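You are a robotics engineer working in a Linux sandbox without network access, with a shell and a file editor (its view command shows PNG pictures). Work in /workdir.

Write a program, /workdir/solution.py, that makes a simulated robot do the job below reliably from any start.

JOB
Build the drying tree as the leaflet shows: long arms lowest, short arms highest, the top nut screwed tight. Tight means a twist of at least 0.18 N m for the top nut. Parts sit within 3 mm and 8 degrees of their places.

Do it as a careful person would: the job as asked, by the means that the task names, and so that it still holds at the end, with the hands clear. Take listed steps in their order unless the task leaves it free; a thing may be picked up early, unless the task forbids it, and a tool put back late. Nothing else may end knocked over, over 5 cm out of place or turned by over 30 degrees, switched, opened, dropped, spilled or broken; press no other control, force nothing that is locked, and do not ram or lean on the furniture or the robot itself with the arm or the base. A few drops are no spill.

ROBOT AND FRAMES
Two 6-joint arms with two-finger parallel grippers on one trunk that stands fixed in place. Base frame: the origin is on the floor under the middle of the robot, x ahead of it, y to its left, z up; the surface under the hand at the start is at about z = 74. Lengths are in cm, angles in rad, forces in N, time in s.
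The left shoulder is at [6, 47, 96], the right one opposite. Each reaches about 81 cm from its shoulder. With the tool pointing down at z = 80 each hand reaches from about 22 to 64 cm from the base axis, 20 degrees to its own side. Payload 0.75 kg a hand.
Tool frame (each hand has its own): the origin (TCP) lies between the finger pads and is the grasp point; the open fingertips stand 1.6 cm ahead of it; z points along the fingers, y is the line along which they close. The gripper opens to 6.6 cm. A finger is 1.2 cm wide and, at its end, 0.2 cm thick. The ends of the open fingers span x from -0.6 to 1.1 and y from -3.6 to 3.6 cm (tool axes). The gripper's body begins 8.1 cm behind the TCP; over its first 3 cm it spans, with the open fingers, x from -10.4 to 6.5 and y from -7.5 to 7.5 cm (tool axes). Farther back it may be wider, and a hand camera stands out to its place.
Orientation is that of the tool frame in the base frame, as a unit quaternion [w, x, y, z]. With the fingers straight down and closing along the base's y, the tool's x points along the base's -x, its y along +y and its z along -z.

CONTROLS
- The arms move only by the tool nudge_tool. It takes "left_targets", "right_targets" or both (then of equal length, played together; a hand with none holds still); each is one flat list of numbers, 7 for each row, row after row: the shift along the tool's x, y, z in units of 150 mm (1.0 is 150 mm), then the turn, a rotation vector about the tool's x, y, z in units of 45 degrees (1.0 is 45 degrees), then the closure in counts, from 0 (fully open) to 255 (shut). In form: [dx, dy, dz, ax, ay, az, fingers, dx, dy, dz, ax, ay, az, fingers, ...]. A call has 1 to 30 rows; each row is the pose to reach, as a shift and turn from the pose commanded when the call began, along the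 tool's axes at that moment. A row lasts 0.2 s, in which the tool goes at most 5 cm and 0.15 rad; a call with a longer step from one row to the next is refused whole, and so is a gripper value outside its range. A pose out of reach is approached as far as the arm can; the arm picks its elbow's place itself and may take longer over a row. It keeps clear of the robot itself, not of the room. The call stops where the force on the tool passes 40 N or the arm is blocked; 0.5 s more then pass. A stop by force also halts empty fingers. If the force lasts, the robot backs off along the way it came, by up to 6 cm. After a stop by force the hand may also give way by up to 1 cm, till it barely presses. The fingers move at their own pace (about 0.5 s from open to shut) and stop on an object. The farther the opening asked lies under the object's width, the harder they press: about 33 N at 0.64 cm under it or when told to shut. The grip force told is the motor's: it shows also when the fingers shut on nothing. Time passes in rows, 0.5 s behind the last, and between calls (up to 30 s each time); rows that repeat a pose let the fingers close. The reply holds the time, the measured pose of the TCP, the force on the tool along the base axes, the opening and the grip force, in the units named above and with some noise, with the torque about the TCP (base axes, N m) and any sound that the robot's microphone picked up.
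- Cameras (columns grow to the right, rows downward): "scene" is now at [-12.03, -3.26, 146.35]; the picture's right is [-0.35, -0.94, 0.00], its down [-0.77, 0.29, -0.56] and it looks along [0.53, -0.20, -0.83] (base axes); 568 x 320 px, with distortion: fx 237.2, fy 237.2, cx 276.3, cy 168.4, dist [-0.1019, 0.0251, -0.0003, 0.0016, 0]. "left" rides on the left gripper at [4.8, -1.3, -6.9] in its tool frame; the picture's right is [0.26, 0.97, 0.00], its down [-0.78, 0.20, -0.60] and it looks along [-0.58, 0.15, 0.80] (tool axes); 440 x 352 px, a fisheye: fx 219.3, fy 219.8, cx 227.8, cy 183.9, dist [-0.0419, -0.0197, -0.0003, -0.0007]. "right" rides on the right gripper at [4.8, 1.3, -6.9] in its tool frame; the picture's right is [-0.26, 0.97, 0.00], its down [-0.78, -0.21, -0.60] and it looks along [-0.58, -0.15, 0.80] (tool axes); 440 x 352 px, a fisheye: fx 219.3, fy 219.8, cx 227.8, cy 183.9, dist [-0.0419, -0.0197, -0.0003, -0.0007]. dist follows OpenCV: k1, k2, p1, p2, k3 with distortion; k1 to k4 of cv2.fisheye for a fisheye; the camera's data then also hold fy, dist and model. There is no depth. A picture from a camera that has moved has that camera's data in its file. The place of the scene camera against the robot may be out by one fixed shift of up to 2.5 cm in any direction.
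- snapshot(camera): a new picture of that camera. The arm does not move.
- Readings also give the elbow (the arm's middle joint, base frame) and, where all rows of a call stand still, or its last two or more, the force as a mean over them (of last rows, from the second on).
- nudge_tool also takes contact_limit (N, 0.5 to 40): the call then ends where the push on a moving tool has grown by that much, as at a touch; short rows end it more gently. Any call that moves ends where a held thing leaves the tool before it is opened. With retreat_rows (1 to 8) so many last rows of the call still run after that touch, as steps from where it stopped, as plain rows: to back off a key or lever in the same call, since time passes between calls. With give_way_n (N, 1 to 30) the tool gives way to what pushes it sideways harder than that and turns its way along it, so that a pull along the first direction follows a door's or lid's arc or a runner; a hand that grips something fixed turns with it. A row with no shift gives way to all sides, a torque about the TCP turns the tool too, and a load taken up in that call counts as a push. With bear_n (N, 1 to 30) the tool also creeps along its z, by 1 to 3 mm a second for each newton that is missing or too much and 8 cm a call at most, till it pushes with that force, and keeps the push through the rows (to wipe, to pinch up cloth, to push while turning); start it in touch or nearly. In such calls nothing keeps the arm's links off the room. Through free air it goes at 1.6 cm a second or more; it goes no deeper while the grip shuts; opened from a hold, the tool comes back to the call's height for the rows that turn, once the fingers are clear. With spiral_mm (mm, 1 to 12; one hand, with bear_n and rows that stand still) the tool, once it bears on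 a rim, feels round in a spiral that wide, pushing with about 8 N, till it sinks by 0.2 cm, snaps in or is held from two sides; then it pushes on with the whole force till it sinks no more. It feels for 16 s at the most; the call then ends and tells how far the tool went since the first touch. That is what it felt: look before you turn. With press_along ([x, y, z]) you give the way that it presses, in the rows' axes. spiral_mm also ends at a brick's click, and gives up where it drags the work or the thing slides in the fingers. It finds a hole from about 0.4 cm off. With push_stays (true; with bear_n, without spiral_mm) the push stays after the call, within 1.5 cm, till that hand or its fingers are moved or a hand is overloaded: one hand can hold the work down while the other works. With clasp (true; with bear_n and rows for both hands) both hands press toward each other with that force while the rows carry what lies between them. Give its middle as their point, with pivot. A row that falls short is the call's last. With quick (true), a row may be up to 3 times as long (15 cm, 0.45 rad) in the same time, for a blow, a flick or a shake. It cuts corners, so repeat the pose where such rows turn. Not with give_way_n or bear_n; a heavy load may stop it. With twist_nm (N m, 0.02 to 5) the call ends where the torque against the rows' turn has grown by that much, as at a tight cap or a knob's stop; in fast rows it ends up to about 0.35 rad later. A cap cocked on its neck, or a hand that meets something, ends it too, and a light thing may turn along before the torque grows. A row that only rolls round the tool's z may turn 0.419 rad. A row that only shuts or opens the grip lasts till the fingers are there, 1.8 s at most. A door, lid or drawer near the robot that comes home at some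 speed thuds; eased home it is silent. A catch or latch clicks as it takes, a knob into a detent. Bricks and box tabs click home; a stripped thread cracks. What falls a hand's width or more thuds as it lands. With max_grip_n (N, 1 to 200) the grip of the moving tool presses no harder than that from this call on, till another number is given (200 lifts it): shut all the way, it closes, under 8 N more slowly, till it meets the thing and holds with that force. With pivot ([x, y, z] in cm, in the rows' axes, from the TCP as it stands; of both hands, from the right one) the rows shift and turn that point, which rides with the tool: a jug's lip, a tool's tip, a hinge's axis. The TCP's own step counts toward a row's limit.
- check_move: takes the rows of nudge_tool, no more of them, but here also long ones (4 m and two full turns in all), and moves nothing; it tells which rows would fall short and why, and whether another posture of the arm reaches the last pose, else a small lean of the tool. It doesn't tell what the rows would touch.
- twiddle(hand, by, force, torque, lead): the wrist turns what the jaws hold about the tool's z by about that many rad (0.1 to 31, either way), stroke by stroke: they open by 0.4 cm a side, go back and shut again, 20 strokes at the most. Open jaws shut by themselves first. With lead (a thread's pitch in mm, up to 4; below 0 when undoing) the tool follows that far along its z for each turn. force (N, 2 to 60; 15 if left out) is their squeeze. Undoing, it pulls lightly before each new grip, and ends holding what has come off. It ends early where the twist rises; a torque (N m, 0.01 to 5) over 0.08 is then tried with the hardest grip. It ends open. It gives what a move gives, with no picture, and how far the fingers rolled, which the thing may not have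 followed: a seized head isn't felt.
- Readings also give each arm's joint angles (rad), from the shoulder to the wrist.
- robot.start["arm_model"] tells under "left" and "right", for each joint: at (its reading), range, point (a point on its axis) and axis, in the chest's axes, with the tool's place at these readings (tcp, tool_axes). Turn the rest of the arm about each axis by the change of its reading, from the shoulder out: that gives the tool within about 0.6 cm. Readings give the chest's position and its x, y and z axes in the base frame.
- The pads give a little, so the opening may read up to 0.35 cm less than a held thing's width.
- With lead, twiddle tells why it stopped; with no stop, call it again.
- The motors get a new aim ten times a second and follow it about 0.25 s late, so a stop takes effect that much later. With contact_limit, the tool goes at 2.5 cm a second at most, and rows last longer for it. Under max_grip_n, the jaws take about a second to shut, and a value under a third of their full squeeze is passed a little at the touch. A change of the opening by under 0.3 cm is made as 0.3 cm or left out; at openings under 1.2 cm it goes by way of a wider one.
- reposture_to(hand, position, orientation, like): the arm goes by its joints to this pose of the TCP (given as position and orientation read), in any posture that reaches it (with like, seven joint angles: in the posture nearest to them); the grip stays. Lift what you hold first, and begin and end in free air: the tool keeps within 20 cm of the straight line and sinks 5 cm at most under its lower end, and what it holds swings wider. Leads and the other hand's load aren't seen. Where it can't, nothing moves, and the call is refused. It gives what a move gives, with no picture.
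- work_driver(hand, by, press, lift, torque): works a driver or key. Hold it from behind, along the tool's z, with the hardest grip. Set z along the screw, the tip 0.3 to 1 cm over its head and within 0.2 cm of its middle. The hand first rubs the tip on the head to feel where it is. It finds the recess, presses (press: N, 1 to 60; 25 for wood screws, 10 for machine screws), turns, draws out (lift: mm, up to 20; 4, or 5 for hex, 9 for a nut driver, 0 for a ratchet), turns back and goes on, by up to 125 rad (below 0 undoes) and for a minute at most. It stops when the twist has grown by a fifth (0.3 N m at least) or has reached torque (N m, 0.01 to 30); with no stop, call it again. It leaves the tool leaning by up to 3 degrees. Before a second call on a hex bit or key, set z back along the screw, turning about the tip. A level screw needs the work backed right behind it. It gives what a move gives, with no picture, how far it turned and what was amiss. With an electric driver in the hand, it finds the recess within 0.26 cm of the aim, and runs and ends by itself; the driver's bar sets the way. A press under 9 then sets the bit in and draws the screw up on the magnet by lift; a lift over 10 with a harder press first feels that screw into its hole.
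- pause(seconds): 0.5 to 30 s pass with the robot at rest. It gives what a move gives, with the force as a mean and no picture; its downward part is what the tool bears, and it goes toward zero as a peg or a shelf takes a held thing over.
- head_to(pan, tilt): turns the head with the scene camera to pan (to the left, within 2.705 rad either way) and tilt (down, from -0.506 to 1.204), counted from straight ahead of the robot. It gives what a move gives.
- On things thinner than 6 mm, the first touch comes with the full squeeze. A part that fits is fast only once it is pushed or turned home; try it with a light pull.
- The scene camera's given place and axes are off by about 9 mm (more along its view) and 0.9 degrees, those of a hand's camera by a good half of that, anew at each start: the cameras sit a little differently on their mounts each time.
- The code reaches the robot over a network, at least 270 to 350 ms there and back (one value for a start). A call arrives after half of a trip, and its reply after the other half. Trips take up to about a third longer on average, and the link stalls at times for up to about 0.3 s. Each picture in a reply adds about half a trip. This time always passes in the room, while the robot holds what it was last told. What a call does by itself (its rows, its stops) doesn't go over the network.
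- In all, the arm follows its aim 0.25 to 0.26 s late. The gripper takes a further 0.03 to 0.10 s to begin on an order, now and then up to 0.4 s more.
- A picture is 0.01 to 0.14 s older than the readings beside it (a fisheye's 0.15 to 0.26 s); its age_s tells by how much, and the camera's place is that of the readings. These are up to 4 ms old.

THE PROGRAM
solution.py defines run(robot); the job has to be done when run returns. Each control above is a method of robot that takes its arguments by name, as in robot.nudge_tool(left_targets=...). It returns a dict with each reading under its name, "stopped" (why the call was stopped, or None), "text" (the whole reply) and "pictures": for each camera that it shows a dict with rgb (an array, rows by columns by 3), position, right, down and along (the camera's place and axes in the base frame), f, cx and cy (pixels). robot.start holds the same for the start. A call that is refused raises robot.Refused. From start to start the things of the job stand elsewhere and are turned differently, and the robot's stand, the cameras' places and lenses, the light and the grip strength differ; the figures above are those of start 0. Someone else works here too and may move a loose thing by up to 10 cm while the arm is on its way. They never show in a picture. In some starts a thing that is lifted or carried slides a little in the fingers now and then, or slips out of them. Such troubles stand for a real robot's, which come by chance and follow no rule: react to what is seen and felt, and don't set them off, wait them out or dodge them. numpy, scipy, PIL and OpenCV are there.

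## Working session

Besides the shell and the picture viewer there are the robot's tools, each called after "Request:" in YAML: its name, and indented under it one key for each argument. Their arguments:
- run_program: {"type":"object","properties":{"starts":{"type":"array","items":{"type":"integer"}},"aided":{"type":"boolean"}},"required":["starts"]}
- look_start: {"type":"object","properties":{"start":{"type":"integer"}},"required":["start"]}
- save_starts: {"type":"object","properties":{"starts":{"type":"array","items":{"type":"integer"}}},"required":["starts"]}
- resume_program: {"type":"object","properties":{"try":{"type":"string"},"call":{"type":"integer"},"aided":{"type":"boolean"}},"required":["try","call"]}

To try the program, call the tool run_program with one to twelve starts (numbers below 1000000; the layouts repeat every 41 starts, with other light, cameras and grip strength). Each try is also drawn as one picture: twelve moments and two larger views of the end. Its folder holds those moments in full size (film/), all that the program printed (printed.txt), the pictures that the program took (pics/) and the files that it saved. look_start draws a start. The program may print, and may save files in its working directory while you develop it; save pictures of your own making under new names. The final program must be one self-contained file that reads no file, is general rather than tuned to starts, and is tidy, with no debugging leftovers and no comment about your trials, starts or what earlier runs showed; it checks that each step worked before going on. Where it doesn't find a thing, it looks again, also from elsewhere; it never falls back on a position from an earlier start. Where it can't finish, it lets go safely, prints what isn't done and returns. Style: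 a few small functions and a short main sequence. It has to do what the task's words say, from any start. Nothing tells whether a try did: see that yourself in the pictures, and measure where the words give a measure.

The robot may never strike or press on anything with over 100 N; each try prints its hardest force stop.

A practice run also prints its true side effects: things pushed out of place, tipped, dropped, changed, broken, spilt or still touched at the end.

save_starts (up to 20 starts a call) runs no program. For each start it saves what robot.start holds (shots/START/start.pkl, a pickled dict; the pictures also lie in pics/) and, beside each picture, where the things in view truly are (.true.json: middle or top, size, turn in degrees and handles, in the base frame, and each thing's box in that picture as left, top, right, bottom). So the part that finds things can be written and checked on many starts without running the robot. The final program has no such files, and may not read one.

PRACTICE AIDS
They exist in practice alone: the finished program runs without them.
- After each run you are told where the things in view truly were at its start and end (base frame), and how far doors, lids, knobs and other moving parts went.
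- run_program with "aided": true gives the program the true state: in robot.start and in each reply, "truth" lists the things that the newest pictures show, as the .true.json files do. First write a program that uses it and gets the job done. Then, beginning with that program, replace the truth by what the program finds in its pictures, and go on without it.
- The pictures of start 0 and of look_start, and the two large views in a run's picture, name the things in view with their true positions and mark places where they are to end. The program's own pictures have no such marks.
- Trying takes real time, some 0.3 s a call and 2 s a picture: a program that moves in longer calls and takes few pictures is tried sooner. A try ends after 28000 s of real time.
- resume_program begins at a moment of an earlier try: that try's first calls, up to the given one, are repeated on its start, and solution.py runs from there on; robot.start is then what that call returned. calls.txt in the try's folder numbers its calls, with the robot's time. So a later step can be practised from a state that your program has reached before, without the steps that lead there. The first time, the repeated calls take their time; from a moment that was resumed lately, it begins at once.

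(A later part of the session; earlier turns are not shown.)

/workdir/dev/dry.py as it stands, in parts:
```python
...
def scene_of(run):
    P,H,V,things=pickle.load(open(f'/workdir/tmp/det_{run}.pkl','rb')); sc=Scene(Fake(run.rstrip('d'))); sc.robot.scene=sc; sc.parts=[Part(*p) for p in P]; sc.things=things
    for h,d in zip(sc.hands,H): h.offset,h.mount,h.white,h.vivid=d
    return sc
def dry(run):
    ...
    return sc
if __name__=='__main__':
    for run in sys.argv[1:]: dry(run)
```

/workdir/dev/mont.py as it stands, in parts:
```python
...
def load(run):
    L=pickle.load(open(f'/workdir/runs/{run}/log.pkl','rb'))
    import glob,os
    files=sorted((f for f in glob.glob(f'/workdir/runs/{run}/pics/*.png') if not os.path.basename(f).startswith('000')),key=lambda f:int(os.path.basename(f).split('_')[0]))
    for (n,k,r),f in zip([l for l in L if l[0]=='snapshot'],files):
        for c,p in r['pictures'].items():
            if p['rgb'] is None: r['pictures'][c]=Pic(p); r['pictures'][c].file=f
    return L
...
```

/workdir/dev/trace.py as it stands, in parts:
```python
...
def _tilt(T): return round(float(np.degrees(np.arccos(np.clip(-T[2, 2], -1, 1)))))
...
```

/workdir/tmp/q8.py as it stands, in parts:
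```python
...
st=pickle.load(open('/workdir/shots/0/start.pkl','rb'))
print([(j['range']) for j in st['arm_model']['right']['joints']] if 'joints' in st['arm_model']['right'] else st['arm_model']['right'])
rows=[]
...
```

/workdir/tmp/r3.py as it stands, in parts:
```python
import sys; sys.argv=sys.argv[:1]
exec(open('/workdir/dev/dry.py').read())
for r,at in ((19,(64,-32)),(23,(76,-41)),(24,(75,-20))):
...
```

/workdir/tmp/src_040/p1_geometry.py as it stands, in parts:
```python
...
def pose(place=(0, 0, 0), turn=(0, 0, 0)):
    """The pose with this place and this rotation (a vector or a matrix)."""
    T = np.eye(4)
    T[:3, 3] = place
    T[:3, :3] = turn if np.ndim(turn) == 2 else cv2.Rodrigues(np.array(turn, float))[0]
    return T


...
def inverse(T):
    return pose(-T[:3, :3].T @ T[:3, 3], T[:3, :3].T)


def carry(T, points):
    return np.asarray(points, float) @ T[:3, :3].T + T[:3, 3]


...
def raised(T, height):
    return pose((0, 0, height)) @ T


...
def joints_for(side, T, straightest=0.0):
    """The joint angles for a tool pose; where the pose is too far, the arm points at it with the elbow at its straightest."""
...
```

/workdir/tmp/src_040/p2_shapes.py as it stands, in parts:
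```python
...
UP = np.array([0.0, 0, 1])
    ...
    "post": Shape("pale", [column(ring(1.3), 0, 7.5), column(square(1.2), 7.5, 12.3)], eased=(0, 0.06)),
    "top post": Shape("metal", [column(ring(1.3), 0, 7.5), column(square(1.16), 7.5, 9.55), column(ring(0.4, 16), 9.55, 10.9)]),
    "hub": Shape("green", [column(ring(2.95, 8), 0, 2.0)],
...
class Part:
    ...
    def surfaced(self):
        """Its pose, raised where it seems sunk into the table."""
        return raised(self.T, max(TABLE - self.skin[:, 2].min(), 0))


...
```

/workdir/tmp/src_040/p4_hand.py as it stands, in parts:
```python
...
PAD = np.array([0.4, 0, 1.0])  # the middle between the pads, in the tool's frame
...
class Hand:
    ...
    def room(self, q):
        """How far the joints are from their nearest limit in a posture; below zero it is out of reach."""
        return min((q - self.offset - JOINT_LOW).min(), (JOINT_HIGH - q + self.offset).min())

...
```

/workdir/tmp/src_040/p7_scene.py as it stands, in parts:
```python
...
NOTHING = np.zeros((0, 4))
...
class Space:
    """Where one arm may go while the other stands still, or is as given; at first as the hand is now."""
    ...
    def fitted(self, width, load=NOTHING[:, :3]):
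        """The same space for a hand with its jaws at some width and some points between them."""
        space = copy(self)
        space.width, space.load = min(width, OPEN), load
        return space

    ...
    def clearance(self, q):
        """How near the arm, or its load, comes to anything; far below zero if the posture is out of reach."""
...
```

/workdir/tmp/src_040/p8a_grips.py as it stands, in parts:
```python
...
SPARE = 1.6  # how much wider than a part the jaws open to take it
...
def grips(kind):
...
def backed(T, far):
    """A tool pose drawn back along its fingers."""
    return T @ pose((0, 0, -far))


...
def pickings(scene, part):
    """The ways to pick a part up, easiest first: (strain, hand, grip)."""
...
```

View /workdir/runs/039_start121/film.png

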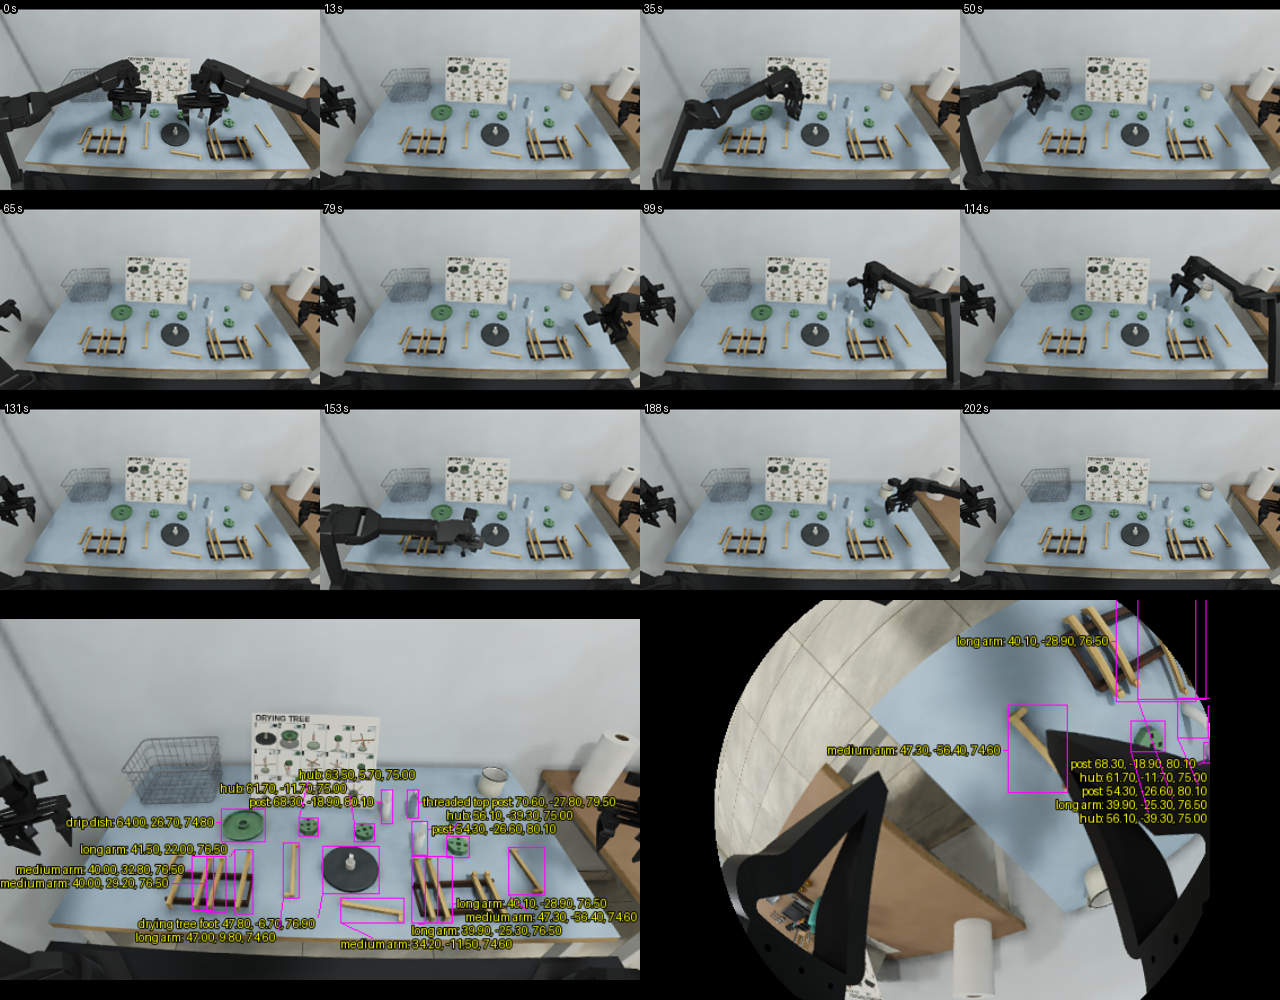

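```bash
cd /workdir && cat > tmp/x1.py <<'E'
import sys; sys.argv=['x']
exec(open('/workdir/dev/dry.py').read().replace("if __name__=='__main__':","if 0:"))
sc=scene_of('039_start121')
p=[p for p in sc.parts if p.kind=='hub'][0]
h=sc.hands[0]; print(h.offset)
sp=Space(sc,h,[p],NOTHING)
for g in grips('hub'):
    T=p.surfaced@inverse(g.hold)
    q=joints_for('left',T)
    if T[2,2]<-0.4 and h.room(q)>-0.3:
        print(_tilt(T),g.fits,carry(inverse(g.hold),PAD).round(1),T[:3,2].round(2),[ (round(h.room(joints_for('left',X)),3),round(sp.fitted(g.width+SPARE).clearance(joints_for('left',X)),2)) for X in (T,backed(T,4.5),raised(T,3))], q.round(2))
E
python3 tmp/x1.py; cat src/p1_geometry.py | sed -n 60,135p; cat src/p4_hand.py
```

```text
[ 0.01  0.   -0.01 -0.03  0.02 -0.01]
56 False [-0.   0.   1.2] [ 0.83  0.08 -0.56] [(np.float64(-0.125), -9.0), (np.float64(0.068), np.float64(1.64)), (np.float64(-0.045), -9.0)] [ 0.82  1.34  0.58 -1.08  0.84  1.51]
45 True [0.  0.  1.2] [ 0.7   0.07 -0.71] [(np.float64(-0.257), -9.0), (np.float64(0.049), np.float64(3.42)), (np.float64(-0.189), -9.0)] [ 0.78  1.47  0.2  -0.69  1.03  1.11]
34 True [-0.   0.   1.2] [ 0.55  0.05 -0.83] [(np.float64(-0.213), -9.0), (np.float64(-0.193), -9.0), (np.float64(-0.193), -9.0)] [ 0.74  1.42  0.2  -0.47  1.15  0.95]
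22 True [0.  0.  1.2] [ 0.38  0.04 -0.92] [(np.float64(-0.193), -9.0), (np.float64(-0.193), -9.0), (np.float64(-0.193), -9.0)] [ 0.7   1.39  0.2  -0.29  1.28  0.84]
11 True [-0.   0.   1.2] [ 0.19  0.02 -0.98] [(np.float64(-0.193), -9.0), (np.float64(-0.193), -9.0), (np.float64(-0.193), -9.0)] [ 0.66  1.38  0.2  -0.14  1.43  0.77]
0 True [0.  0.  1.2] [-0. -0. -1.] [(np.float64(-0.193), -9.0), (np.float64(-0.193), -9.0), (np.float64(-0.193), -9.0)] [0.62 1.37 0.2  0.   1.57 0.72]
11 True [0.  0.  1.2] [-0.19 -0.02 -0.98] [(np.float64(-0.193), -9.0), (np.float64(-0.193), -9.0), (np.float64(-0.193), -9.0)] [0.58 1.38 0.2  0.12 1.72 0.69]
23 True [-0.   0.   1.2] [-0.38 -0.04 -0.92] [(np.float64(-0.193), -9.0), (np.float64(-0.193), -9.0), (np.float64(-0.193), -9.0)] [0.55 1.39 0.2  0.24 1.86 0.68]
34 True [0.  0.  1.2] [-0.55 -0.05 -0.83] [(np.float64(-0.208), -9.0), (np.float64(-0.193), -9.0), (np.float64(-0.193), -9.0)] [0.53 1.42 0.2  0.36 2.   0.69]
45 True [0.  0.  1.2] [-0.7  -0.07 -0.71] [(np.float64(-0.238), -9.0), (np.float64(-0.199), -9.0), (np.float64(-0.202), -9.0)] [0.5  1.45 0.2  0.49 2.13 0.72]
56 False [0.  0.  1.2] [-0.83 -0.08 -0.56] [(np.float64(-0.274), -9.0), (np.float64(-0.242), -9.0), (np.float64(-0.239), -9.0)] [0.49 1.49 0.2  0.63 2.25 0.78]
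46 False [-0.9  0.   1.2] [ 0.71  0.07 -0.7 ] [(np.float64(-0.133), -9.0), (np.float64(0.087), np.float64(3.2)), (np.float64(-0.058), -9.0)] [ 0.8   1.34  0.45 -0.77  0.93  1.24]
54 False [-0.9  0.   1.3] [ 0.81  0.08 -0.58] [(np.float64(-0.083), -9.0), (np.float64(0.096), np.float64(2.18)), (np.float64(-0.008), np.float64(2.57))] [ 0.83  1.29  0.64 -1.05  0.84  1.52]
56 False [0.  0.  1.2] [ 0.53  0.64 -0.56] [(np.float64(-0.285), -9.0), (np.float64(-0.25), -9.0), (np.float64(-0.244), -9.0)] [ 0.87  1.5   0.2  -0.96  1.65  1.77]
45 True [-0.   0.   1.2] [ 0.45  0.55 -0.71] [(np.float64(-0.243), -9.0), (np.float64(-0.198), -9.0), (np.float64(-0.201), -9.0)] [ 0.83  1.45  0.2  -0.78  1.61  1.73]
34 True [0.  0.  1.1] [ 0.35  0.43 -0.83] [(np.float64(-0.207), -9.0), (np.float64(-0.193), -9.0), (np.float64(-0.193), -9.0)] [ 0.78  1.42  0.2  -0.59  1.59  1.67]
22 True [0.  0.  1.2] [ 0.24  0.29 -0.92] [(np.float64(-0.193), -9.0), (np.float64(-0.193), -9.0), (np.float64(-0.193), -9.0)] [ 0.73  1.39  0.2  -0.39  1.57  1.62]
11 True [ 0.  -0.   1.2] [ 0.12  0.15 -0.98] [(np.float64(-0.193), -9.0), (np.float64(-0.193), -9.0), (np.float64(-0.193), -9.0)] [ 0.68  1.38  0.2  -0.2   1.57  1.56]
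0 True [0.  0.  1.2] [-0. -0. -1.] [(np.float64(-0.193), -9.0), (np.float64(-0.193), -9.0), (np.float64(-0.193), -9.0)] [0.62 1.37 0.2  0.   1.57 1.5 ]
11 True [0.  0.  1.2] [-0.12 -0.15 -0.98] [(np.float64(-0.193), -9.0), (np.float64(-0.193), -9.0), (np.float64(-0.193), -9.0)] [0.56 1.38 0.2  0.2  1.59 1.44]
23 True [-0.  -0.   1.1] [-0.24 -0.3  -0.92] [(np.float64(-0.193), -9.0), (np.float64(-0.193), -9.0), (np.float64(-0.193), -9.0)] [0.51 1.4  0.2  0.39 1.62 1.39]
34 True [0.  0.  1.2] [-0.35 -0.43 -0.83] [(np.float64(-0.212), -9.0), (np.float64(-0.193), -9.0), (np.float64(-0.193), -9.0)] [0.46 1.42 0.2  0.57 1.66 1.35]
45 True [0.  0.  1.1] [-0.45 -0.55 -0.71] [(np.float64(-0.248), -9.0), (np.float64(-0.204), -9.0), (np.float64(-0.207), -9.0)] [0.42 1.46 0.2  0.76 1.7  1.32]
56 False [0.  0.  1.2] [-0.53 -0.64 -0.56] [(np.float64(-0.291), -9.0), (np.float64(-0.256), -9.0), (np.float64(-0.25), -9.0)] [0.38 1.5  0.2  0.94 1.75 1.29]
46 False [-0.6 -0.6  1.2] [ 0.46  0.55 -0.7 ] [(np.float64(-0.244), -9.0), (np.float64(-0.2), -9.0), (np.float64(-0.202), -9.0)] [ 0.85  1.45  0.2  -0.79  1.62  1.74]
54 False [-0.6 -0.6  1.3] [ 0.52  0.63 -0.58] [(np.float64(-0.276), -9.0), (np.float64(-0.239), -9.0), (np.float64(-0.235), -9.0)] [ 0.87  1.49  0.2  -0.93  1.65  1.77]
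56 False [-0.  -0.   1.2] [-0.08  0.83 -0.56] [(np.float64(-0.269), -9.0), (np.float64(-0.236), -9.0), (np.float64(-0.233), -9.0)] [ 0.78  1.48  0.2  -0.71  2.19  2.25]
45 True [0.  0.  1.2] [-0.07  0.7  -0.71] [(np.float64(-0.233), -9.0), (np.float64(-0.193), -9.0), (np.float64(-0.196), -9.0)] [ 0.76  1.44  0.2  -0.56  2.07  2.3 ]
34 True [ 0.  -0.   1.2] [-0.05  0.55 -0.83] [(np.float64(-0.203), -9.0), (np.float64(-0.193), -9.0), (np.float64(-0.193), -9.0)] [ 0.73  1.41  0.2  -0.42  1.96  2.33]
22 True [-0.   0.   1.2] [-0.04  0.38 -0.92] [(np.float64(-0.193), -9.0), (np.float64(-0.193), -9.0), (np.float64(-0.193), -9.0)] [ 0.7   1.39  0.2  -0.28  1.83  2.33]
11 True [-0.  -0.   1.2] [-0.02  0.19 -0.98] [(np.float64(-0.193), -9.0), (np.float64(-0.193), -9.0), (np.float64(-0.193), -9.0)] [ 0.66  1.38  0.2  -0.14  1.7   2.32]
0 True [0.  0.  1.2] [-0. -0. -1.] [(np.float64(-0.193), -9.0), (np.float64(-0.193), -9.0), (np.float64(-0.193), -9.0)] [0.62 1.37 0.2  0.   1.57 2.29]
11 True [-0.   0.   1.2] [ 0.02 -0.19 -0.98] [(np.float64(-0.193), -9.0), (np.float64(-0.193), -9.0), (np.float64(-0.193), -9.0)] [0.57 1.38 0.2  0.16 1.44 2.23]
23 True [ 0.  -0.   1.2] [ 0.04 -0.38 -0.92] [(np.float64(-0.193), -9.0), (np.float64(-0.193), -9.0), (np.float64(-0.193), -9.0)] [0.53 1.4  0.2  0.33 1.32 2.15]
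34 True [0.  0.  1.2] [ 0.05 -0.55 -0.83] [(np.float64(-0.219), -9.0), (np.float64(-0.193), -9.0), (np.float64(-0.193), -9.0)] [0.48 1.43 0.2  0.52 1.21 2.04]
45 True [0.  0.  1.2] [ 0.07 -0.7  -0.71] [(np.float64(-0.264), -9.0), (np.float64(-0.118), -9.0), (np.float64(-0.216), -9.0)] [0.44 1.47 0.2  0.74 1.13 1.89]
46 False [-0.  -0.9  1.2] [-0.07  0.71 -0.7 ] [(np.float64(-0.234), -9.0), (np.float64(-0.194), -9.0), (np.float64(-0.197), -9.0)] [ 0.77  1.44  0.2  -0.57  2.09  2.3 ]
54 False [-0.  -0.9  1.3] [-0.08  0.81 -0.58] [(np.float64(-0.26), -9.0), (np.float64(-0.227), -9.0), (np.float64(-0.225), -9.0)] [ 0.78  1.47  0.2  -0.68  2.17  2.26]
56 False [-0.   0.   1.2] [-0.64  0.53 -0.56] [(np.float64(-0.277), -9.0), (np.float64(-0.309), -9.0), (np.float64(-0.311), -9.0)] [ 0.64  1.47  0.2  -0.07  2.45  3.06]
45 True [-0.  -0.   1.2] [-0.55  0.45 -0.71] [(np.float64(-0.229), -9.0), (np.float64(-0.193), -9.0), (np.float64(-0.194), -9.0)] [ 0.64  1.44  0.2  -0.05  2.29  3.07]
34 True [-0.   0.   1.1] [-0.43  0.35 -0.83] [(np.float64(-0.201), -9.0), (np.float64(-0.193), -9.0), (np.float64(-0.193), -9.0)] [ 0.63  1.41  0.2  -0.04  2.12  3.08]
22 True [-0.   0.   1.2] [-0.3   0.24 -0.92] [(np.float64(-0.193), -9.0), (np.float64(-0.193), -9.0), (np.float64(-0.193), -9.0)] [ 0.63  1.39  0.2  -0.02  1.95  3.08]
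11 True [0.  0.  1.2] [-0.15  0.12 -0.98] [(np.float64(-0.193), -9.0), (np.float64(-0.193), -9.0), (np.float64(-0.193), -9.0)] [ 0.63  1.38  0.2  -0.01  1.76  3.08]
0 True [0.  0.  1.2] [-0. -0. -1.] [(np.float64(-0.193), -9.0), (np.float64(-0.193), -9.0), (np.float64(-0.193), -9.0)] [0.62 1.37 0.2  0.   1.57 3.08]
11 True [ 0.  -0.   1.2] [ 0.15 -0.12 -0.98] [(np.float64(-0.193), -9.0), (np.float64(-0.193), -9.0), (np.float64(-0.193), -9.0)] [0.62 1.38 0.2  0.01 1.37 3.07]
23 True [ 0.  -0.   1.1] [ 0.3  -0.24 -0.92] [(np.float64(-0.193), -9.0), (np.float64(-0.193), -9.0), (np.float64(-0.193), -9.0)] [0.62 1.4  0.2  0.03 1.15 3.06]
34 True [0.  0.  1.2] [ 0.43 -0.35 -0.83] [(np.float64(-0.032), -9.0), (np.float64(-0.017), np.float64(2.26)), (np.float64(-0.037), -9.0)] [0.61 1.2  0.68 0.07 0.68 3.02]
45 True [0.  0.  1.2] [ 0.55 -0.45 -0.71] [(np.float64(-0.04), -9.0), (np.float64(-0.113), -9.0), (np.float64(0.002), np.float64(1.59))] [0.61 1.1  0.98 0.21 0.28 2.88]
56 False [-0.   0.   1.2] [ 0.64 -0.53 -0.56] [(np.float64(-0.225), -9.0), (np.float64(-0.143), -9.0), (np.float64(-0.245), -9.0)] [0.6  1.08 1.14 2.3  0.1  0.79]
46 False [ 0.6 -0.6  1.2] [-0.55  0.46 -0.7 ] [(np.float64(-0.23), -9.0), (np.float64(-0.193), -9.0), (np.float64(-0.195), -9.0)] [ 0.64  1.44  0.2  -0.05  2.3   3.07]
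54 False [ 0.6 -0.6  1.2] [-0.63  0.52 -0.58] [(np.float64(-0.255), -9.0), (np.float64(-0.286), -9.0), (np.float64(-0.287), -9.0)] [ 0.64  1.47  0.2  -0.06  2.43  3.06]
56 False [ 0.  -0.   1.2] [-0.83 -0.08 -0.56] [(np.float64(-0.267), -9.0), (np.float64(-0.235), -9.0), (np.float64(-0.232), -9.0)] [ 0.49  1.48  0.2   0.63  2.25 -2.35]
45 True [-0.   0.   1.2] [-0.7  -0.07 -0.71] [(np.float64(-0.232), -9.0), (np.float64(-0.193), -9.0), (np.float64(-0.196), -9.0)] [ 0.51  1.44  0.2   0.49  2.13 -2.41]
34 True [0.  0.  1.2] [-0.55 -0.05 -0.83] [(np.float64(-0.202), -9.0), (np.float64(-0.193), -9.0), (np.float64(-0.193), -9.0)] [ 0.53  1.41  0.2   0.37  2.   -2.44]
23 True [-0.  -0.   1.2] [-0.38 -0.04 -0.92] [(np.float64(-0.193), -9.0), (np.float64(-0.193), -9.0), (np.float64(-0.193), -9.0)] [ 0.56  1.39  0.2   0.25  1.86 -2.45]
11 True [ 0.  -0.   1.2] [-0.19 -0.02 -0.98] [(np.float64(-0.193), -9.0), (np.float64(-0.193), -9.0), (np.float64(-0.193), -9.0)] [ 0.59  1.38  0.2   0.13  1.72 -2.45]
0 True [0.  0.  1.2] [-0. -0. -1.] [(np.float64(-0.193), -9.0), (np.float64(-0.193), -9.0), (np.float64(-0.193), -9.0)] [ 0.63  1.37  0.2   0.    1.57 -2.42]
11 True [ 0.  -0.   1.2] [ 0.19  0.02 -0.98] [(np.float64(-0.193), -9.0), (np.float64(-0.193), -9.0), (np.float64(-0.193), -9.0)] [ 0.67  1.38  0.2  -0.14  1.42 -2.37]
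22 True [0.  0.  1.2] [ 0.38  0.04 -0.92] [(np.float64(-0.193), -9.0), (np.float64(-0.193), -9.0), (np.float64(-0.193), -9.0)] [ 0.71  1.4   0.2  -0.29  1.28 -2.29]
34 True [-0.   0.   1.2] [ 0.55  0.05 -0.83] [(np.float64(-0.22), -9.0), (np.float64(-0.129), -9.0), (np.float64(-0.193), -9.0)] [ 0.75  1.43  0.2  -0.48  1.14 -2.18]
45 True [0.  0.  1.2] [ 0.7   0.07 -0.71] [(np.float64(-0.209), -9.0), (np.float64(0.058), np.float64(1.85)), (np.float64(-0.112), -9.0)] [ 0.79  1.42  0.31 -0.72  0.98 -1.97]
56 False [0.  0.  1.2] [ 0.83  0.08 -0.56] [(np.float64(-0.123), -9.0), (np.float64(0.064), np.float64(-0.63)), (np.float64(-0.042), -9.0)] [ 0.82  1.33  0.6  -1.1   0.84 -1.59]
46 False [ 0.9 -0.   1.2] [-0.71 -0.07 -0.7 ] [(np.float64(-0.233), -9.0), (np.float64(-0.194), -9.0), (np.float64(-0.197), -9.0)] [ 0.5   1.44  0.2   0.5   2.15 -2.41]
54 False [ 0.9 -0.   1.3] [-0.81 -0.08 -0.58] [(np.float64(-0.259), -9.0), (np.float64(-0.226), -9.0), (np.float64(-0.224), -9.0)] [ 0.49  1.47  0.2   0.61  2.24 -2.37]
56 False [-0.  -0.   1.2] [-0.53 -0.64 -0.56] [(np.float64(-0.282), -9.0), (np.float64(-0.247), -9.0), (np.float64(-0.242), -9.0)] [ 0.39  1.49  0.2   0.94  1.75 -1.84]
45 True [0.  0.  1.2] [-0.45 -0.55 -0.71] [(np.float64(-0.241), -9.0), (np.float64(-0.197), -9.0), (np.float64(-0.2), -9.0)] [ 0.42  1.45  0.2   0.76  1.7  -1.82]
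34 True [-0.  -0.   1.1] [-0.35 -0.43 -0.83] [(np.float64(-0.206), -9.0), (np.float64(-0.193), -9.0), (np.float64(-0.193), -9.0)] [ 0.47  1.42  0.2   0.58  1.66 -1.78]
23 True [-0.  -0.   1.2] [-0.24 -0.3  -0.92] [(np.float64(-0.193), -9.0), (np.float64(-0.193), -9.0), (np.float64(-0.193), -9.0)] [ 0.52  1.39  0.2   0.39  1.62 -1.74]
11 True [0.  0.  1.2] [-0.12 -0.15 -0.98] [(np.float64(-0.193), -9.0), (np.float64(-0.193), -9.0), (np.float64(-0.193), -9.0)] [ 0.57  1.38  0.2   0.2   1.59 -1.69]
0 True [-0.  -0.   1.2] [-0. -0. -1.] [(np.float64(-0.193), -9.0), (np.float64(-0.193), -9.0), (np.float64(-0.193), -9.0)] [ 0.63  1.37  0.2   0.    1.57 -1.63]
11 True [-0.  -0.   1.2] [ 0.12  0.15 -0.98] [(np.float64(-0.193), -9.0), (np.float64(-0.193), -9.0), (np.float64(-0.193), -9.0)] [ 0.69  1.38  0.2  -0.2   1.57 -1.57]
22 True [-0.   0.   1.2] [ 0.24  0.29 -0.92] [(np.float64(-0.193), -9.0), (np.float64(-0.193), -9.0), (np.float64(-0.193), -9.0)] [ 0.74  1.4   0.2  -0.39  1.57 -1.51]
34 True [ 0.  -0.   1.2] [ 0.35  0.43 -0.83] [(np.float64(-0.213), -9.0), (np.float64(-0.193), -9.0), (np.float64(-0.193), -9.0)] [ 0.79  1.42  0.2  -0.59  1.59 -1.46]
45 True [-0.   0.   1.1] [ 0.45  0.55 -0.71] [(np.float64(-0.25), -9.0), (np.float64(-0.206), -9.0), (np.float64(-0.208), -9.0)] [ 0.84  1.46  0.2  -0.77  1.61 -1.4 ]
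56 False [-0.  -0.   1.2] [ 0.53  0.64 -0.56] [(np.float64(-0.294), -9.0), (np.float64(-0.259), -9.0), (np.float64(-0.253), -9.0)] [ 0.87  1.51  0.2  -0.96  1.65 -1.36]
46 False [0.6 0.6 1.2] [-0.46 -0.55 -0.7 ] [(np.float64(-0.242), -9.0), (np.float64(-0.199), -9.0), (np.float64(-0.201), -9.0)] [ 0.41  1.45  0.2   0.77  1.71 -1.83]
54 False [0.6 0.6 1.3] [-0.52 -0.63 -0.58] [(np.float64(-0.273), -9.0), (np.float64(-0.237), -9.0), (np.float64(-0.233), -9.0)] [ 0.38  1.48  0.2   0.91  1.75 -1.84]
45 True [-0.  -0.   1.2] [ 0.07 -0.7  -0.71] [(np.float64(-0.254), -9.0), (np.float64(-0.166), -9.0), (np.float64(-0.206), -9.0)] [ 0.45  1.47  0.2   0.74  1.13 -1.23]
34 True [0.  0.  1.2] [ 0.05 -0.55 -0.83] [(np.float64(-0.212), -9.0), (np.float64(-0.193), -9.0), (np.float64(-0.193), -9.0)] [ 0.49  1.42  0.2   0.52  1.22 -1.09]
23 True [ 0.  -0.   1.2] [ 0.04 -0.38 -0.92] [(np.float64(-0.193), -9.0), (np.float64(-0.193), -9.0), (np.float64(-0.193), -9.0)] [ 0.54  1.39  0.2   0.32  1.32 -0.98]
11 True [0.  0.  1.2] [ 0.02 -0.19 -0.98] [(np.float64(-0.193), -9.0), (np.float64(-0.193), -9.0), (np.float64(-0.193), -9.0)] [ 0.58  1.38  0.2   0.15  1.45 -0.9 ]
0 True [-0.   0.   1.2] [-0. -0. -1.] [(np.float64(-0.193), -9.0), (np.float64(-0.193), -9.0), (np.float64(-0.193), -9.0)] [ 0.63  1.37  0.2   0.    1.57 -0.85]
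11 True [0.  0.  1.2] [-0.02  0.19 -0.98] [(np.float64(-0.193), -9.0), (np.float64(-0.193), -9.0), (np.float64(-0.193), -9.0)] [ 0.67  1.38  0.2  -0.14  1.7  -0.81]
22 True [0.  0.  1.2] [-0.04  0.38 -0.92] [(np.float64(-0.193), -9.0), (np.float64(-0.193), -9.0), (np.float64(-0.193), -9.0)] [ 0.71  1.39  0.2  -0.28  1.83 -0.8 ]
34 True [ 0.  -0.   1.2] [-0.05  0.55 -0.83] [(np.float64(-0.208), -9.0), (np.float64(-0.193), -9.0), (np.float64(-0.193), -9.0)] [ 0.74  1.42  0.2  -0.41  1.95 -0.81]
45 True [0.  0.  1.2] [-0.07  0.7  -0.71] [(np.float64(-0.239), -9.0), (np.float64(-0.199), -9.0), (np.float64(-0.203), -9.0)] [ 0.76  1.45  0.2  -0.55  2.07 -0.84]
56 False [0.  0.  1.2] [-0.08  0.83 -0.56] [(np.float64(-0.276), -9.0), (np.float64(-0.243), -9.0), (np.float64(-0.24), -9.0)] [ 0.78  1.49  0.2  -0.7   2.18 -0.88]
46 False [0.  0.9 1.2] [ 0.07 -0.71 -0.7 ] [(np.float64(-0.257), -9.0), (np.float64(-0.07), -9.0), (np.float64(-0.209), -9.0)] [ 0.43  1.47  0.2   0.76  1.13 -1.26]
54 False [0.  0.9 1.3] [ 0.08 -0.81 -0.58] [(np.float64(-0.298), -9.0), (np.float64(-0.037), -9.0), (np.float64(-0.249), -9.0)] [ 0.4   1.51  0.2   0.94  1.09 -1.38]
56 False [ 0.  -0.   1.2] [ 0.64 -0.53 -0.56] [(np.float64(-0.24), -9.0), (np.float64(-0.165), -9.0), (np.float64(-0.251), -9.0)] [ 0.6   1.08  1.12  2.08  0.08 -2.13]
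45 True [0.  0.  1.2] [ 0.55 -0.45 -0.71] [(np.float64(-0.007), np.float64(0.43)), (np.float64(-0.085), -9.0), (np.float64(0.035), np.float64(3.43))] [ 0.61  1.11  0.94  0.19  0.32 -0.24]
< truncated lines 93-96 >
...-0. -0. -1.] [(np.float64(-0.193), -9.0), (np.float64(-0.193), -9.0), (np.float64(-0.193), -9.0)] [ 0.62  1.37  0.2   0.    1.57 -0.07]
11 True [-0.   0.   1.2] [-0.15  0.12 -0.98] [(np.float64(-0.193), -9.0), (np.float64(-0.193), -9.0), (np.float64(-0.193), -9.0)] [ 0.63  1.38  0.2  -0.01  1.76 -0.06]
22 True [ 0.  -0.   1.2] [-0.3   0.24 -0.92] [(np.float64(-0.193), -9.0), (np.float64(-0.193), -9.0), (np.float64(-0.193), -9.0)] [ 0.63  1.39  0.2  -0.02  1.94 -0.06]
34 True [0.  0.  1.2] [-0.43  0.35 -0.83] [(np.float64(-0.206), -9.0), (np.float64(-0.193), -9.0), (np.float64(-0.193), -9.0)] [ 0.63  1.42  0.2  -0.04  2.12 -0.07]
45 True [0.  0.  1.2] [-0.55  0.45 -0.71] [(np.float64(-0.236), -9.0), (np.float64(-0.197), -9.0), (np.float64(-0.201), -9.0)] [ 0.64  1.45  0.2  -0.05  2.28 -0.07]
56 False [ 0.  -0.   1.2] [-0.64  0.53 -0.56] [(np.float64(-0.271), -9.0), (np.float64(-0.302), -9.0), (np.float64(-0.304), -9.0)] [ 0.64  1.48  0.2  -0.07  2.44 -0.08]
46 False [-0.6  0.6  1.2] [ 0.55 -0.46 -0.7 ] [(np.float64(-0.071), -9.0), (np.float64(-0.138), -9.0), (np.float64(-0.028), np.float64(3.53))] [ 0.61  1.07  1.03  0.25  0.25 -0.3 ]
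54 False [-0.6  0.6  1.3] [ 0.63 -0.52 -0.58] [(np.float64(-0.249), -9.0), (np.float64(-0.192), -9.0), (np.float64(-0.248), -9.0)] [ 0.6   1.05  1.16  1.85  0.07 -1.9 ]

def inverse(T):
    return pose(-T[:3, :3].T @ T[:3, 3], T[:3, :3].T)


def carry(T, points):
    return np.asarray(points, float) @ T[:3, :3].T + T[:3, 3]


def screw(T):
    """A pose as six numbers: its place and its rotation vector."""
    return np.r_[T[:3, 3], cv2.Rodrigues(T[:3, :3].copy())[0].ravel()]


def unscrew(x):
    return pose(x[:3], x[3:6])


def gap(A, B):
    """The shift and the turn, along the base axes, that lead from pose A to pose B."""
    return screw(pose(B[:3, 3] - A[:3, 3], B[:3, :3] @ A[:3, :3].T))


def raised(T, height):
    return pose((0, 0, height)) @ T


def length(v):
    return np.linalg.norm(v, axis=-1)


def unit(v):
    return v / (length(v)[..., None] + 1e-12)


DOWN = spin(1, np.pi)
MIRROR = {"right": np.eye(4), "left": np.diag([1.0, -1, 1, 1])}
SHOULDER, UPPER_ARM, FOREARM, HAND = pose((6, -47, 96)), pose((6, 0, 30)), pose((0, 0, 30)), pose((0, 0, 20))
JOINT_LOW = np.array([-1.6, -1.2, 0.4, -2.8, 0.3, -3.0])
JOINT_HIGH = np.array([2.2, 1.21, 2.95, 2.8, 2.15, 3.0])


def links(side, q):
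    """The poses of the elbow, the wrist and the tool at the joint angles q."""
    elbow = SHOULDER @ spin(2, q[0]) @ spin(1, q[1]) @ UPPER_ARM
    wrist = elbow @ spin(1, q[2]) @ FOREARM
    tool = wrist @ spin(2, q[3]) @ spin(1, q[4]) @ spin(2, q[5]) @ HAND
    return [MIRROR[side] @ T @ MIRROR[side] for T in (elbow, wrist, tool)]


def tool_at(side, q):
    return links(side, q)[2]


def joints_for(side, T, straightest=0.0):
    """The joint angles for a tool pose; where the pose is too far, the arm points at it with the elbow at its straightest."""
    T = MIRROR[side] @ T @ MIRROR[side]
    wrist = T[:3, 3] - HAND[2, 3] * T[:3, 2] - SHOULDER[:3, 3]
    upper, fore, crank = length(UPPER_ARM[:3, 3]), FOREARM[2, 3], np.arctan2(UPPER_ARM[0, 3], UPPER_ARM[2, 3])
    bend = max(np.arccos(np.clip((wrist @ wrist - upper ** 2 - fore ** 2) / (2 * upper * fore), -1, 1)), straightest - crank)
    waist = np.arctan2(wrist[1], wrist[0])
    lean = np.arctan2(length(wrist[:2]), wrist[2]) - np.arctan2(fore * np.sin(bend), upper + fore * np.cos(bend))
    M = (spin(2, waist) @ spin(1, lean + bend)).T @ T
    return np.array([waist, lean - crank, bend + crank, np.arctan2(M[1, 2], M[0, 2]),
                     np.arccos(np.clip(M[2, 2], -1, 1)), np.arctan2(M[2, 1], -M[2, 0])])


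def jacobian(side, q, held=np.eye(4)):
    """How a pose that rides with the tool moves with each joint (6 x 6, base axes)."""
    T = tool_at(side, q) @ held
    return np.array([gap(T, tool_at(side, q + step) @ held) for step in np.eye(6) * 1e-4]).T / 1e-4


def looking(place, heading, pitch=0.0, roll=0.0):
    """A downward tool pose whose camera faces the heading; pitch lifts its gaze."""
    return pose(place) @ spin(2, heading) @ spin(1, -pitch) @ spin(0, roll) @ DOWN


# ------------------------------------------------------------------ moving a hand

OPEN = 6.6
PAD = np.array([0.4, 0, 1.0])  # the middle between the pads, in the tool's frame
FRICTION = np.array([5.5, 8, 8, 3, 2, 6]) * 1e-3  # how far each joint's aim leads it before it slides
STIFFNESS = np.array([43, 265, 227, 10.4, 37.1, 10.4])  # N m per rad


def beads(xs, ys, zs, radius):
    return [(x, y, z, radius) for x in xs for y in ys for z in zs]


FINGER = np.array(beads((0.2, 0.62), [0.22], [1.35], 0.32) + beads((0.0, 0.85), [0.4], [0.6], 0.45)
                  + beads((-0.3, 1.1), [0.65], [-0.4], 0.6) + beads((-0.6, 0.45, 1.5), [1.05], [-1.6], 0.8)
                  + beads((-0.9, 0.5, 1.9), [1.5], [-3.1], 1.1) + beads((-1.6, 0.35, 2.3), [1.7], (-5, -7), 1.45))
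BODY = np.array(beads((-5, -7.5, -10), (-1.2, 1.2), (-11, -13), 2.3) + beads((-0.7, 1.7), np.linspace(-6.2, 6.2, 7), [-9.3], 2.0)
                + beads([-1], (-1, 1), (-12.5, -16), 3.8) + [(4.7, 1.3, -8.5, 2.5), (3.5, 0, -11.5, 2.5)])


def gripper_balls(width):
    """The right gripper in its tool's frame, as balls (x, y, z, radius)."""
    finger = FINGER + [0, width / 2, 0, 0]
    return np.r_[finger, finger * [1, -1, 1, 1], BODY]


class Hand:
    """One arm with its gripper and camera. Joint angles are true ones: the readings plus an offset."""

    def __init__(self, robot, side):
        self.robot, self.side, self.shoulder = robot, side, (MIRROR[side] @ SHOULDER)[:3, 3]
        self.offset, self.lead = np.zeros(6), np.zeros(6)
        self.closure, self.held, self.hold, self.grip, self.fellow = 0, None, None, None, None
        self.note(robot.start)
        self.stated_mount = inverse(tool_at(side, self.read)) @ camera_pose(robot.start["pictures"][side])
        self.mount, self.white, self.vivid = self.stated_mount, None, None
        self.blank = View(robot.start["pictures"][side], self)  # shows what the open fingers hide

    def note(self, reply):
        w, *v = unit(np.array(reply[self.side + "_orientation"], float))
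        turn = unit(np.array(v)) * 2 * np.arctan2(length(v), w)
        self.read = joints_for(self.side, pose(reply[self.side + "_position"], turn))
        self.width = reply[self.side + "_grip_width"]
        self.force = np.array(reply.get(self.side + "_mean force", reply[self.side + "_force"]))
        self.reply = reply

    @property
    def q(self):
        return self.read + self.offset

    @property
    def tool(self):
        return tool_at(self.side, self.q)

    def room(self, q):
        """How far the joints are from their nearest limit in a posture; below zero it is out of reach."""
        return min((q - self.offset - JOINT_LOW).min(), (JOINT_HIGH - q + self.offset).min())

    def reachable(self, q):
        """The nearest to a posture that the joints can get to by the short way round."""
        read = self.read + (q - self.q + np.pi) % (2 * np.pi) - np.pi
        return read.clip(np.minimum(JOINT_LOW, self.read), np.maximum(JOINT_HIGH, self.read)) + self.offset

    def toward(self, T):
        """The posture for a tool pose, or the one that stretches toward it."""
        return joints_for(self.side, T, min(JOINT_LOW[2], self.read[2]) + self.offset[2])

    def balls(self, q=None, width=None):
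        """The arm as balls: its gripper, then seven from the wrist on and five from the elbow on."""
        elbow, wrist, tool = links(self.side, self.q if q is None else q)
        gripper = gripper_balls(width or self.width) @ MIRROR[self.side]
        limbs = np.r_[np.linspace(wrist[:3, 3], elbow[:3, 3], 7, endpoint=False),
                      np.linspace(elbow[:3, 3], self.shoulder, 5)]
        return np.r_[np.c_[carry(tool, gripper[:, :3]), gripper[:, 3]], np.c_[limbs, np.full(12, 4.5)]]

    def play(self, aims, pressing=False, **options):
        """Sends joint aims, one a row. Unless it presses, a joint that has slid is taken to be led by its friction."""
        back, before = inverse(tool_at(self.side, self.read + self.lead)), self.q
        units = np.repeat([15, np.pi / 4], 3)
        rows = [np.r_[screw(back @ tool_at(self.side, aim - self.offset)) / units, self.closure] for aim in aims]
        try:
            reply = self.robot.nudge_tool(**{self.side + "_targets": np.ravel(rows).tolist()}, **options)
        except self.robot.Refused as refusal:
            raise Trouble(f"a move of the {self.side} hand was refused: {refusal}") from None
        self.note(reply)
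        self.lead = np.zeros(6) if reply["stopped"] else aims[-1] - self.q
        if not (pressing or reply["stopped"]):
            moved = self.q - before
            self.lead = np.where(abs(moved) > 0.008, FRICTION * np.sign(moved), self.lead.clip(-FRICTION, FRICTION))
        self.fellow.note(reply)
        if self.held:
            self.held.T = self.tool @ self.hold
        for hand in (self, self.fellow):
            if hand.held and abs(hand.width - hand.grip.width) > 0.45:
                part, hand.held = hand.held, None
                raise Dropped(part, f"has slipped from the {hand.side} hand")
        return not reply["stopped"]

    def follow(self, path, speed=3.5):
        """Runs along a list of postures at so many cm a row, starting and ending gently."""
        path = np.array([self.q + self.lead, *path])
        fine = np.vstack([np.linspace(a, b, 20, endpoint=False) for a, b in zip(path, path[1:])] + [path[-1:]])
        tools = [tool_at(self.side, q) for q in fine]
        steps = np.array([gap(A, B) for A, B in zip(tools, tools[1:])])
        rows = np.r_[0, np.cumsum(np.maximum.reduce([length(steps[:, :3]) / speed, length(steps[:, 3:]) / 0.12,
                                                      abs(np.diff(fine, axis=0)).max(1) / 0.14]) + 1e-9)]
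        calls = int(rows[-1] // 20) + 1
        share = rows[-1] / calls
        ease = np.minimum(np.minimum(*np.array([[1], [-1]]) * np.arange(int(share) + 3) + [[1], [int(share) + 3]]), 3)
        for call in range(calls):
            at = share * (call + np.cumsum(ease) / ease.sum()) if share > 1 else [share / 2, share]
            aims = np.array([np.interp(at, rows, joint) for joint in fine.T]).T
            moved = aims[-1] - aims[max(len(aims) - 4, 0)]
            push = FRICTION * np.tanh(moved / 0.004)
            if not self.play([*(aims + push), aims[-1] + push]):
                raise Trouble(f"the {self.side} hand was stopped: {self.reply['stopped']}")

    def shift(self, path, push=0.0, **options):
        """A small move along some postures, with the joints' friction taken up first so that they start together."""
        change = path[-1] - self.q
        lead = np.where(abs(change) > 5e-4, FRICTION * np.sign(change), self.lead.clip(-FRICTION, FRICTION) / 2)
        return self.play([q + lead + push for q in (*path, path[-1])], **options)

    def glide(self, goal, held=np.eye(4), speed=0.5, **options):
        """Takes a pose that rides with the tool straight to the goal, at so many cm a row, as far as the arm reaches."""
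        start = self.tool @ held
        way = gap(start, goal)
        rows = int(np.clip(max(length(way[:3]) / speed, length(way[3:]) / 0.05), 2, 28))
        poses = [nudged(start, start[:3, 3], way * (k + 1) / rows) for k in range(rows)]
        return self.shift([self.reachable(self.toward(T @ inverse(held))) for T in poses], **options)

    def correction(self, goal, held, leading=1, about=UP):
        """The change of the wrist and one more joint that gives a riding pose the goal's place and its turn about an axis."""
        change, joints, wanted = np.zeros(6), [leading, 3, 4, 5], block_diag(np.eye(3), about)
        for _ in range(2):
            miss = gap(tool_at(self.side, self.q + change) @ held, goal)
            change[joints] += np.linalg.solve(wanted @ jacobian(self.side, self.q + change, held)[:, joints], wanted @ miss)
        return change

    def settle(self, goal, held):
        """Takes up what a move has left between a riding pose and its goal; tells whether it is about there."""
        along = self.tool[:3, 2]
        leading = np.argmax(abs(along @ jacobian(self.side, self.q)[:3, :3]) * [1, 1.5, 1])
        for leave in np.linspace(0.13, 0.34, 8):
            miss = gap(self.tool @ held, goal)
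            if abs(miss[2]) < leave and length(miss[:2]) < leave + 0.07:
                break
            self.shift(np.linspace(self.q, self.q + self.correction(goal, held, leading, along), 4)[1:])
        return length(gap(self.tool @ held, goal)[:3]) < 0.6

    def dip(self, goal, held, depth, lead=0.013, wiggle=0.0):
        """Sets the wrist for a riding pose to pass through the goal, and takes it to some depth by the shoulder alone.

        The other joints are left to their friction, which would bend the way if they moved.
        """
        change = self.correction(goal, held)
        turn = self.correction(goal @ spin(2, wiggle), held) - change
        drop = change[1] + depth / -jacobian(self.side, self.q, held)[2, 1]
        wrist, shoulder = self.q + change * [0, 0, 0, 1, 1, 1], np.eye(6)[1]
        shares = [(0, 0), (0.4, 0), (0.7, 0), (1, 0)] + ([(1, 1), (1, -1), (1, 0)] if wiggle else []) + [(1, 0)]
        self.play([wrist + shoulder * (drop * part + lead * np.sign(drop)) + turn * way for part, way in shares], pressing=True)

    def effort(self, force, held):
        """How far the joints' aims must lead them for a riding point to push with a force."""
        return jacobian(self.side, self.q, held)[:3].T @ force / 100 / STIFFNESS

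    def relax(self):
        self.play(np.linspace(self.q + self.lead, self.q, 5)[1:], pressing=True)

    def roll(self, change, **options):
        """Turns the downward tool about the line between its pads, by the wrist alone; tells whether nothing stopped it."""
        start, step = self.q + self.lead, np.eye(6)[5] * MIRROR[self.side][1, 1] * change
        pads, aims = tool_at(self.side, start) @ pose(PAD), np.linspace(start, start + step, int(abs(change) / 0.14) + 2)
        for q in aims:
            q[3:5] += np.linalg.solve(jacobian(self.side, q, pose(PAD))[:2, 3:5], gap(tool_at(self.side, q) @ pose(PAD), pads)[:2])
        return self.play([*aims[1:], aims[-1]], pressing=True, **options)

    @property
    def rolled(self):
        return self.q[5] * MIRROR[self.side][1, 1]

    @property
    def twist(self):
        """The torque with which the tool turns about its z, with the wrist's friction."""
        return -self.tool[:3, 2] @ self.reply[self.side + "_torque"]

    def jaws(self, width, **options):
        self.closure = float(np.clip(255 * (1 - width / OPEN), 0, 255))
        self.play([self.q + self.lead] * 5, pressing=True, **options)
```

```bash
cd /workdir && cat > tmp/x2.py <<'E'
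import sys,json,glob; sys.argv=['x']
exec(open('/workdir/dev/dry.py').read().replace("if __name__=='__main__':","if 0:"))
far={}
for s in range(44):
    seen={}
    for f in glob.glob(f'/workdir/shots/{s}/pics/*.true.json'):
        d=json.load(open(f)); d=d if isinstance(d,list) else d.get('things',d)
        for t in d:
            m=t.get('middle') or t.get('top'); seen[(t['name'],tuple(m))]=1
    for (n,m) in seen:
        far.setdefault(n,[]).append((round(min(np.hypot(m[0]-6,m[1]-y) for y in (47,-47)),1),s))
for n,v in far.items(): print(n,[(float(a),b) for a,b in sorted(v)[::-1][:7]])
sc=scene_of('039_start121'); sc.parts=[]; sc.things=[]
for h in sc.hands: h.offset=np.zeros(6)
sc.hands=sc.hands[1:]
for kind,per in (('hub',np.pi/4),('post',np.pi/2),('top post',np.pi/2),('nut',np.pi/8),('dish',np.pi/8)):
    row=[]
    for d in range(62,80):
        ok=0
        for yaw in np.arange(8)/8*per:
            p=Part(kind,pose((6+d*np.cos(.5),-47+d*np.sin(.5),74),yaw*UP)); sc.parts=[p]
            ok+=bool(pickings(sc,p))
        row.append(f'{d}:{ok}')
    print(kind,' '.join(row))
print([ (j['range']) for j in sc.robot.start['arm_model']['right']['joints']] if 'joints' in sc.robot.start['arm_model']['right'] else sc.robot.start['arm_model']['right'])
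E
python3 tmp/x2.py 2>&1 | cut -c1-600
```

```text
Traceback (most recent call last):
  File "/workdir/tmp/x2.py", line 9, in <module>
    m=t.get('middle') or t.get('top'); seen[(t['name'],tuple(m))]=1
                                                       ~~~~~^^^
TypeError: 'NoneType' object is not iterable
```

```bash
cd /workdir && python3 - <<'E'
import json,glob
f=glob.glob('/workdir/shots/5/pics/*.true.json')[0]; d=json.load(open(f)); print(str(d)[:500])
E
```

```text
{'time_s': 0.0, 'things': [{'name': 'drying tree foot', 'centre': [38.0, -6.8, 76.9], 'size': [16.0, 16.0, 5.8], 'yaw': 73.0, 'tilt': 0, 'foot_top_z': [74.0, 79.8], 'box': [270, 132, 322, 177]}, {'name': 'drip dish', 'centre': [51.0, 14.2, 74.8], 'size': [14.2, 14.2, 1.7], 'yaw': 70.0, 'tilt': 0, 'foot_top_z': [74.0, 75.7], 'box': [208, 102, 252, 137]}, {'name': 'post', 'centre': [48.3, -28.5, 80.1], 'size': [2.6, 2.6, 12.3], 'yaw': -85.0, 'tilt': 0, 'foot_top_z': [74.0, 86.3], 'box': [357, 99, 
```

```bash
cd /workdir && sed -i "s/t.get('middle') or t.get('top')/t['centre']/" tmp/x2.py && python3 tmp/x2.py 2>&1 | cut -c1-500
```

```text
drying tree foot [(65.0, 30), (64.6, 3), (63.8, 24), (63.7, 11), (62.9, 34), (62.0, 38), (60.9, 32)]
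drip dish [(68.9, 23), (67.7, 25), (63.7, 21), (63.6, 30), (63.3, 22), (61.9, 15), (61.4, 39)]
post [(71.3, 12), (69.5, 26), (68.3, 39), (68.0, 32), (67.9, 27), (67.4, 4), (65.1, 13)]
hub [(71.3, 40), (70.9, 42), (70.9, 1), (70.8, 39), (70.6, 38), (70.6, 15), (70.5, 42)]
long arm [(61.7, 28), (57.0, 25), (55.4, 39), (52.9, 23), (52.7, 18), (52.6, 37), (52.0, 30)]
medium arm [(60.5, 12), (53.4, 17), (52.7, 13), (52.5, 20), (52.1, 21), (52.0, 40), (51.2, 35)]
threaded top post [(71.7, 12), (70.3, 24), (68.5, 17), (67.4, 39), (66.2, 18), (63.6, 30), (63.3, 14)]
hub 62:8 63:8 64:8 65:8 66:8 67:8 68:8 69:8 70:8 71:5 72:6 73:5 74:0 75:0 76:0 77:0 78:0 79:0
post 62:8 63:8 64:8 65:8 66:8 67:8 68:8 69:8 70:8 71:8 72:8 73:8 74:8 75:8 76:2 77:0 78:0 79:0
top post 62:8 63:8 64:8 65:8 66:8 67:8 68:8 69:8 70:8 71:8 72:8 73:8 74:8 75:8 76:2 77:0 78:0 79:0
nut 62:8 63:8 64:8 65:8 66:8 67:8 68:8 69:8 70:8 71:8 72:8 73:8 74:0 75:0 76:0 77:0 78:0 79:0
dish 62:8 63:8 64:8 65:8 66:8 67:8 68:8 69:8 70:8 71:0 72:0 73:0 74:0 75:0 76:0 77:0 78:0 79:0
{'at': [1.0465, 0.19129, 0.0, 1.26973, 0.00157, 1.70327, 1.03934], 'range': [[-3.05433, 3.05433], [-1.81514, 1.22173], [0.0, 0.0], [0.03491, 3.10669], [-3.05433, 3.05433], [-1.8326, 2.19911], [-3.05433, 3.05433]], 'point': [[6.0, -47.0, -4.81], [6.0, -47.0, 0.0], [6.0, -47.0, 0.0], [11.78, -37.0, 28.32], [21.73, -19.79, 30.51], [26.71, -11.19, 31.61], [26.58, -11.38, 21.14]], 'axis': [[0.0, 0.0, 1.0], [-0.8657, 0.5006, 0.0], [0.0, 0.0, 0.0], [-0.8657, 0.5006, 0.0], [0.4976, 0.8604, 0.1096], [-0.
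```

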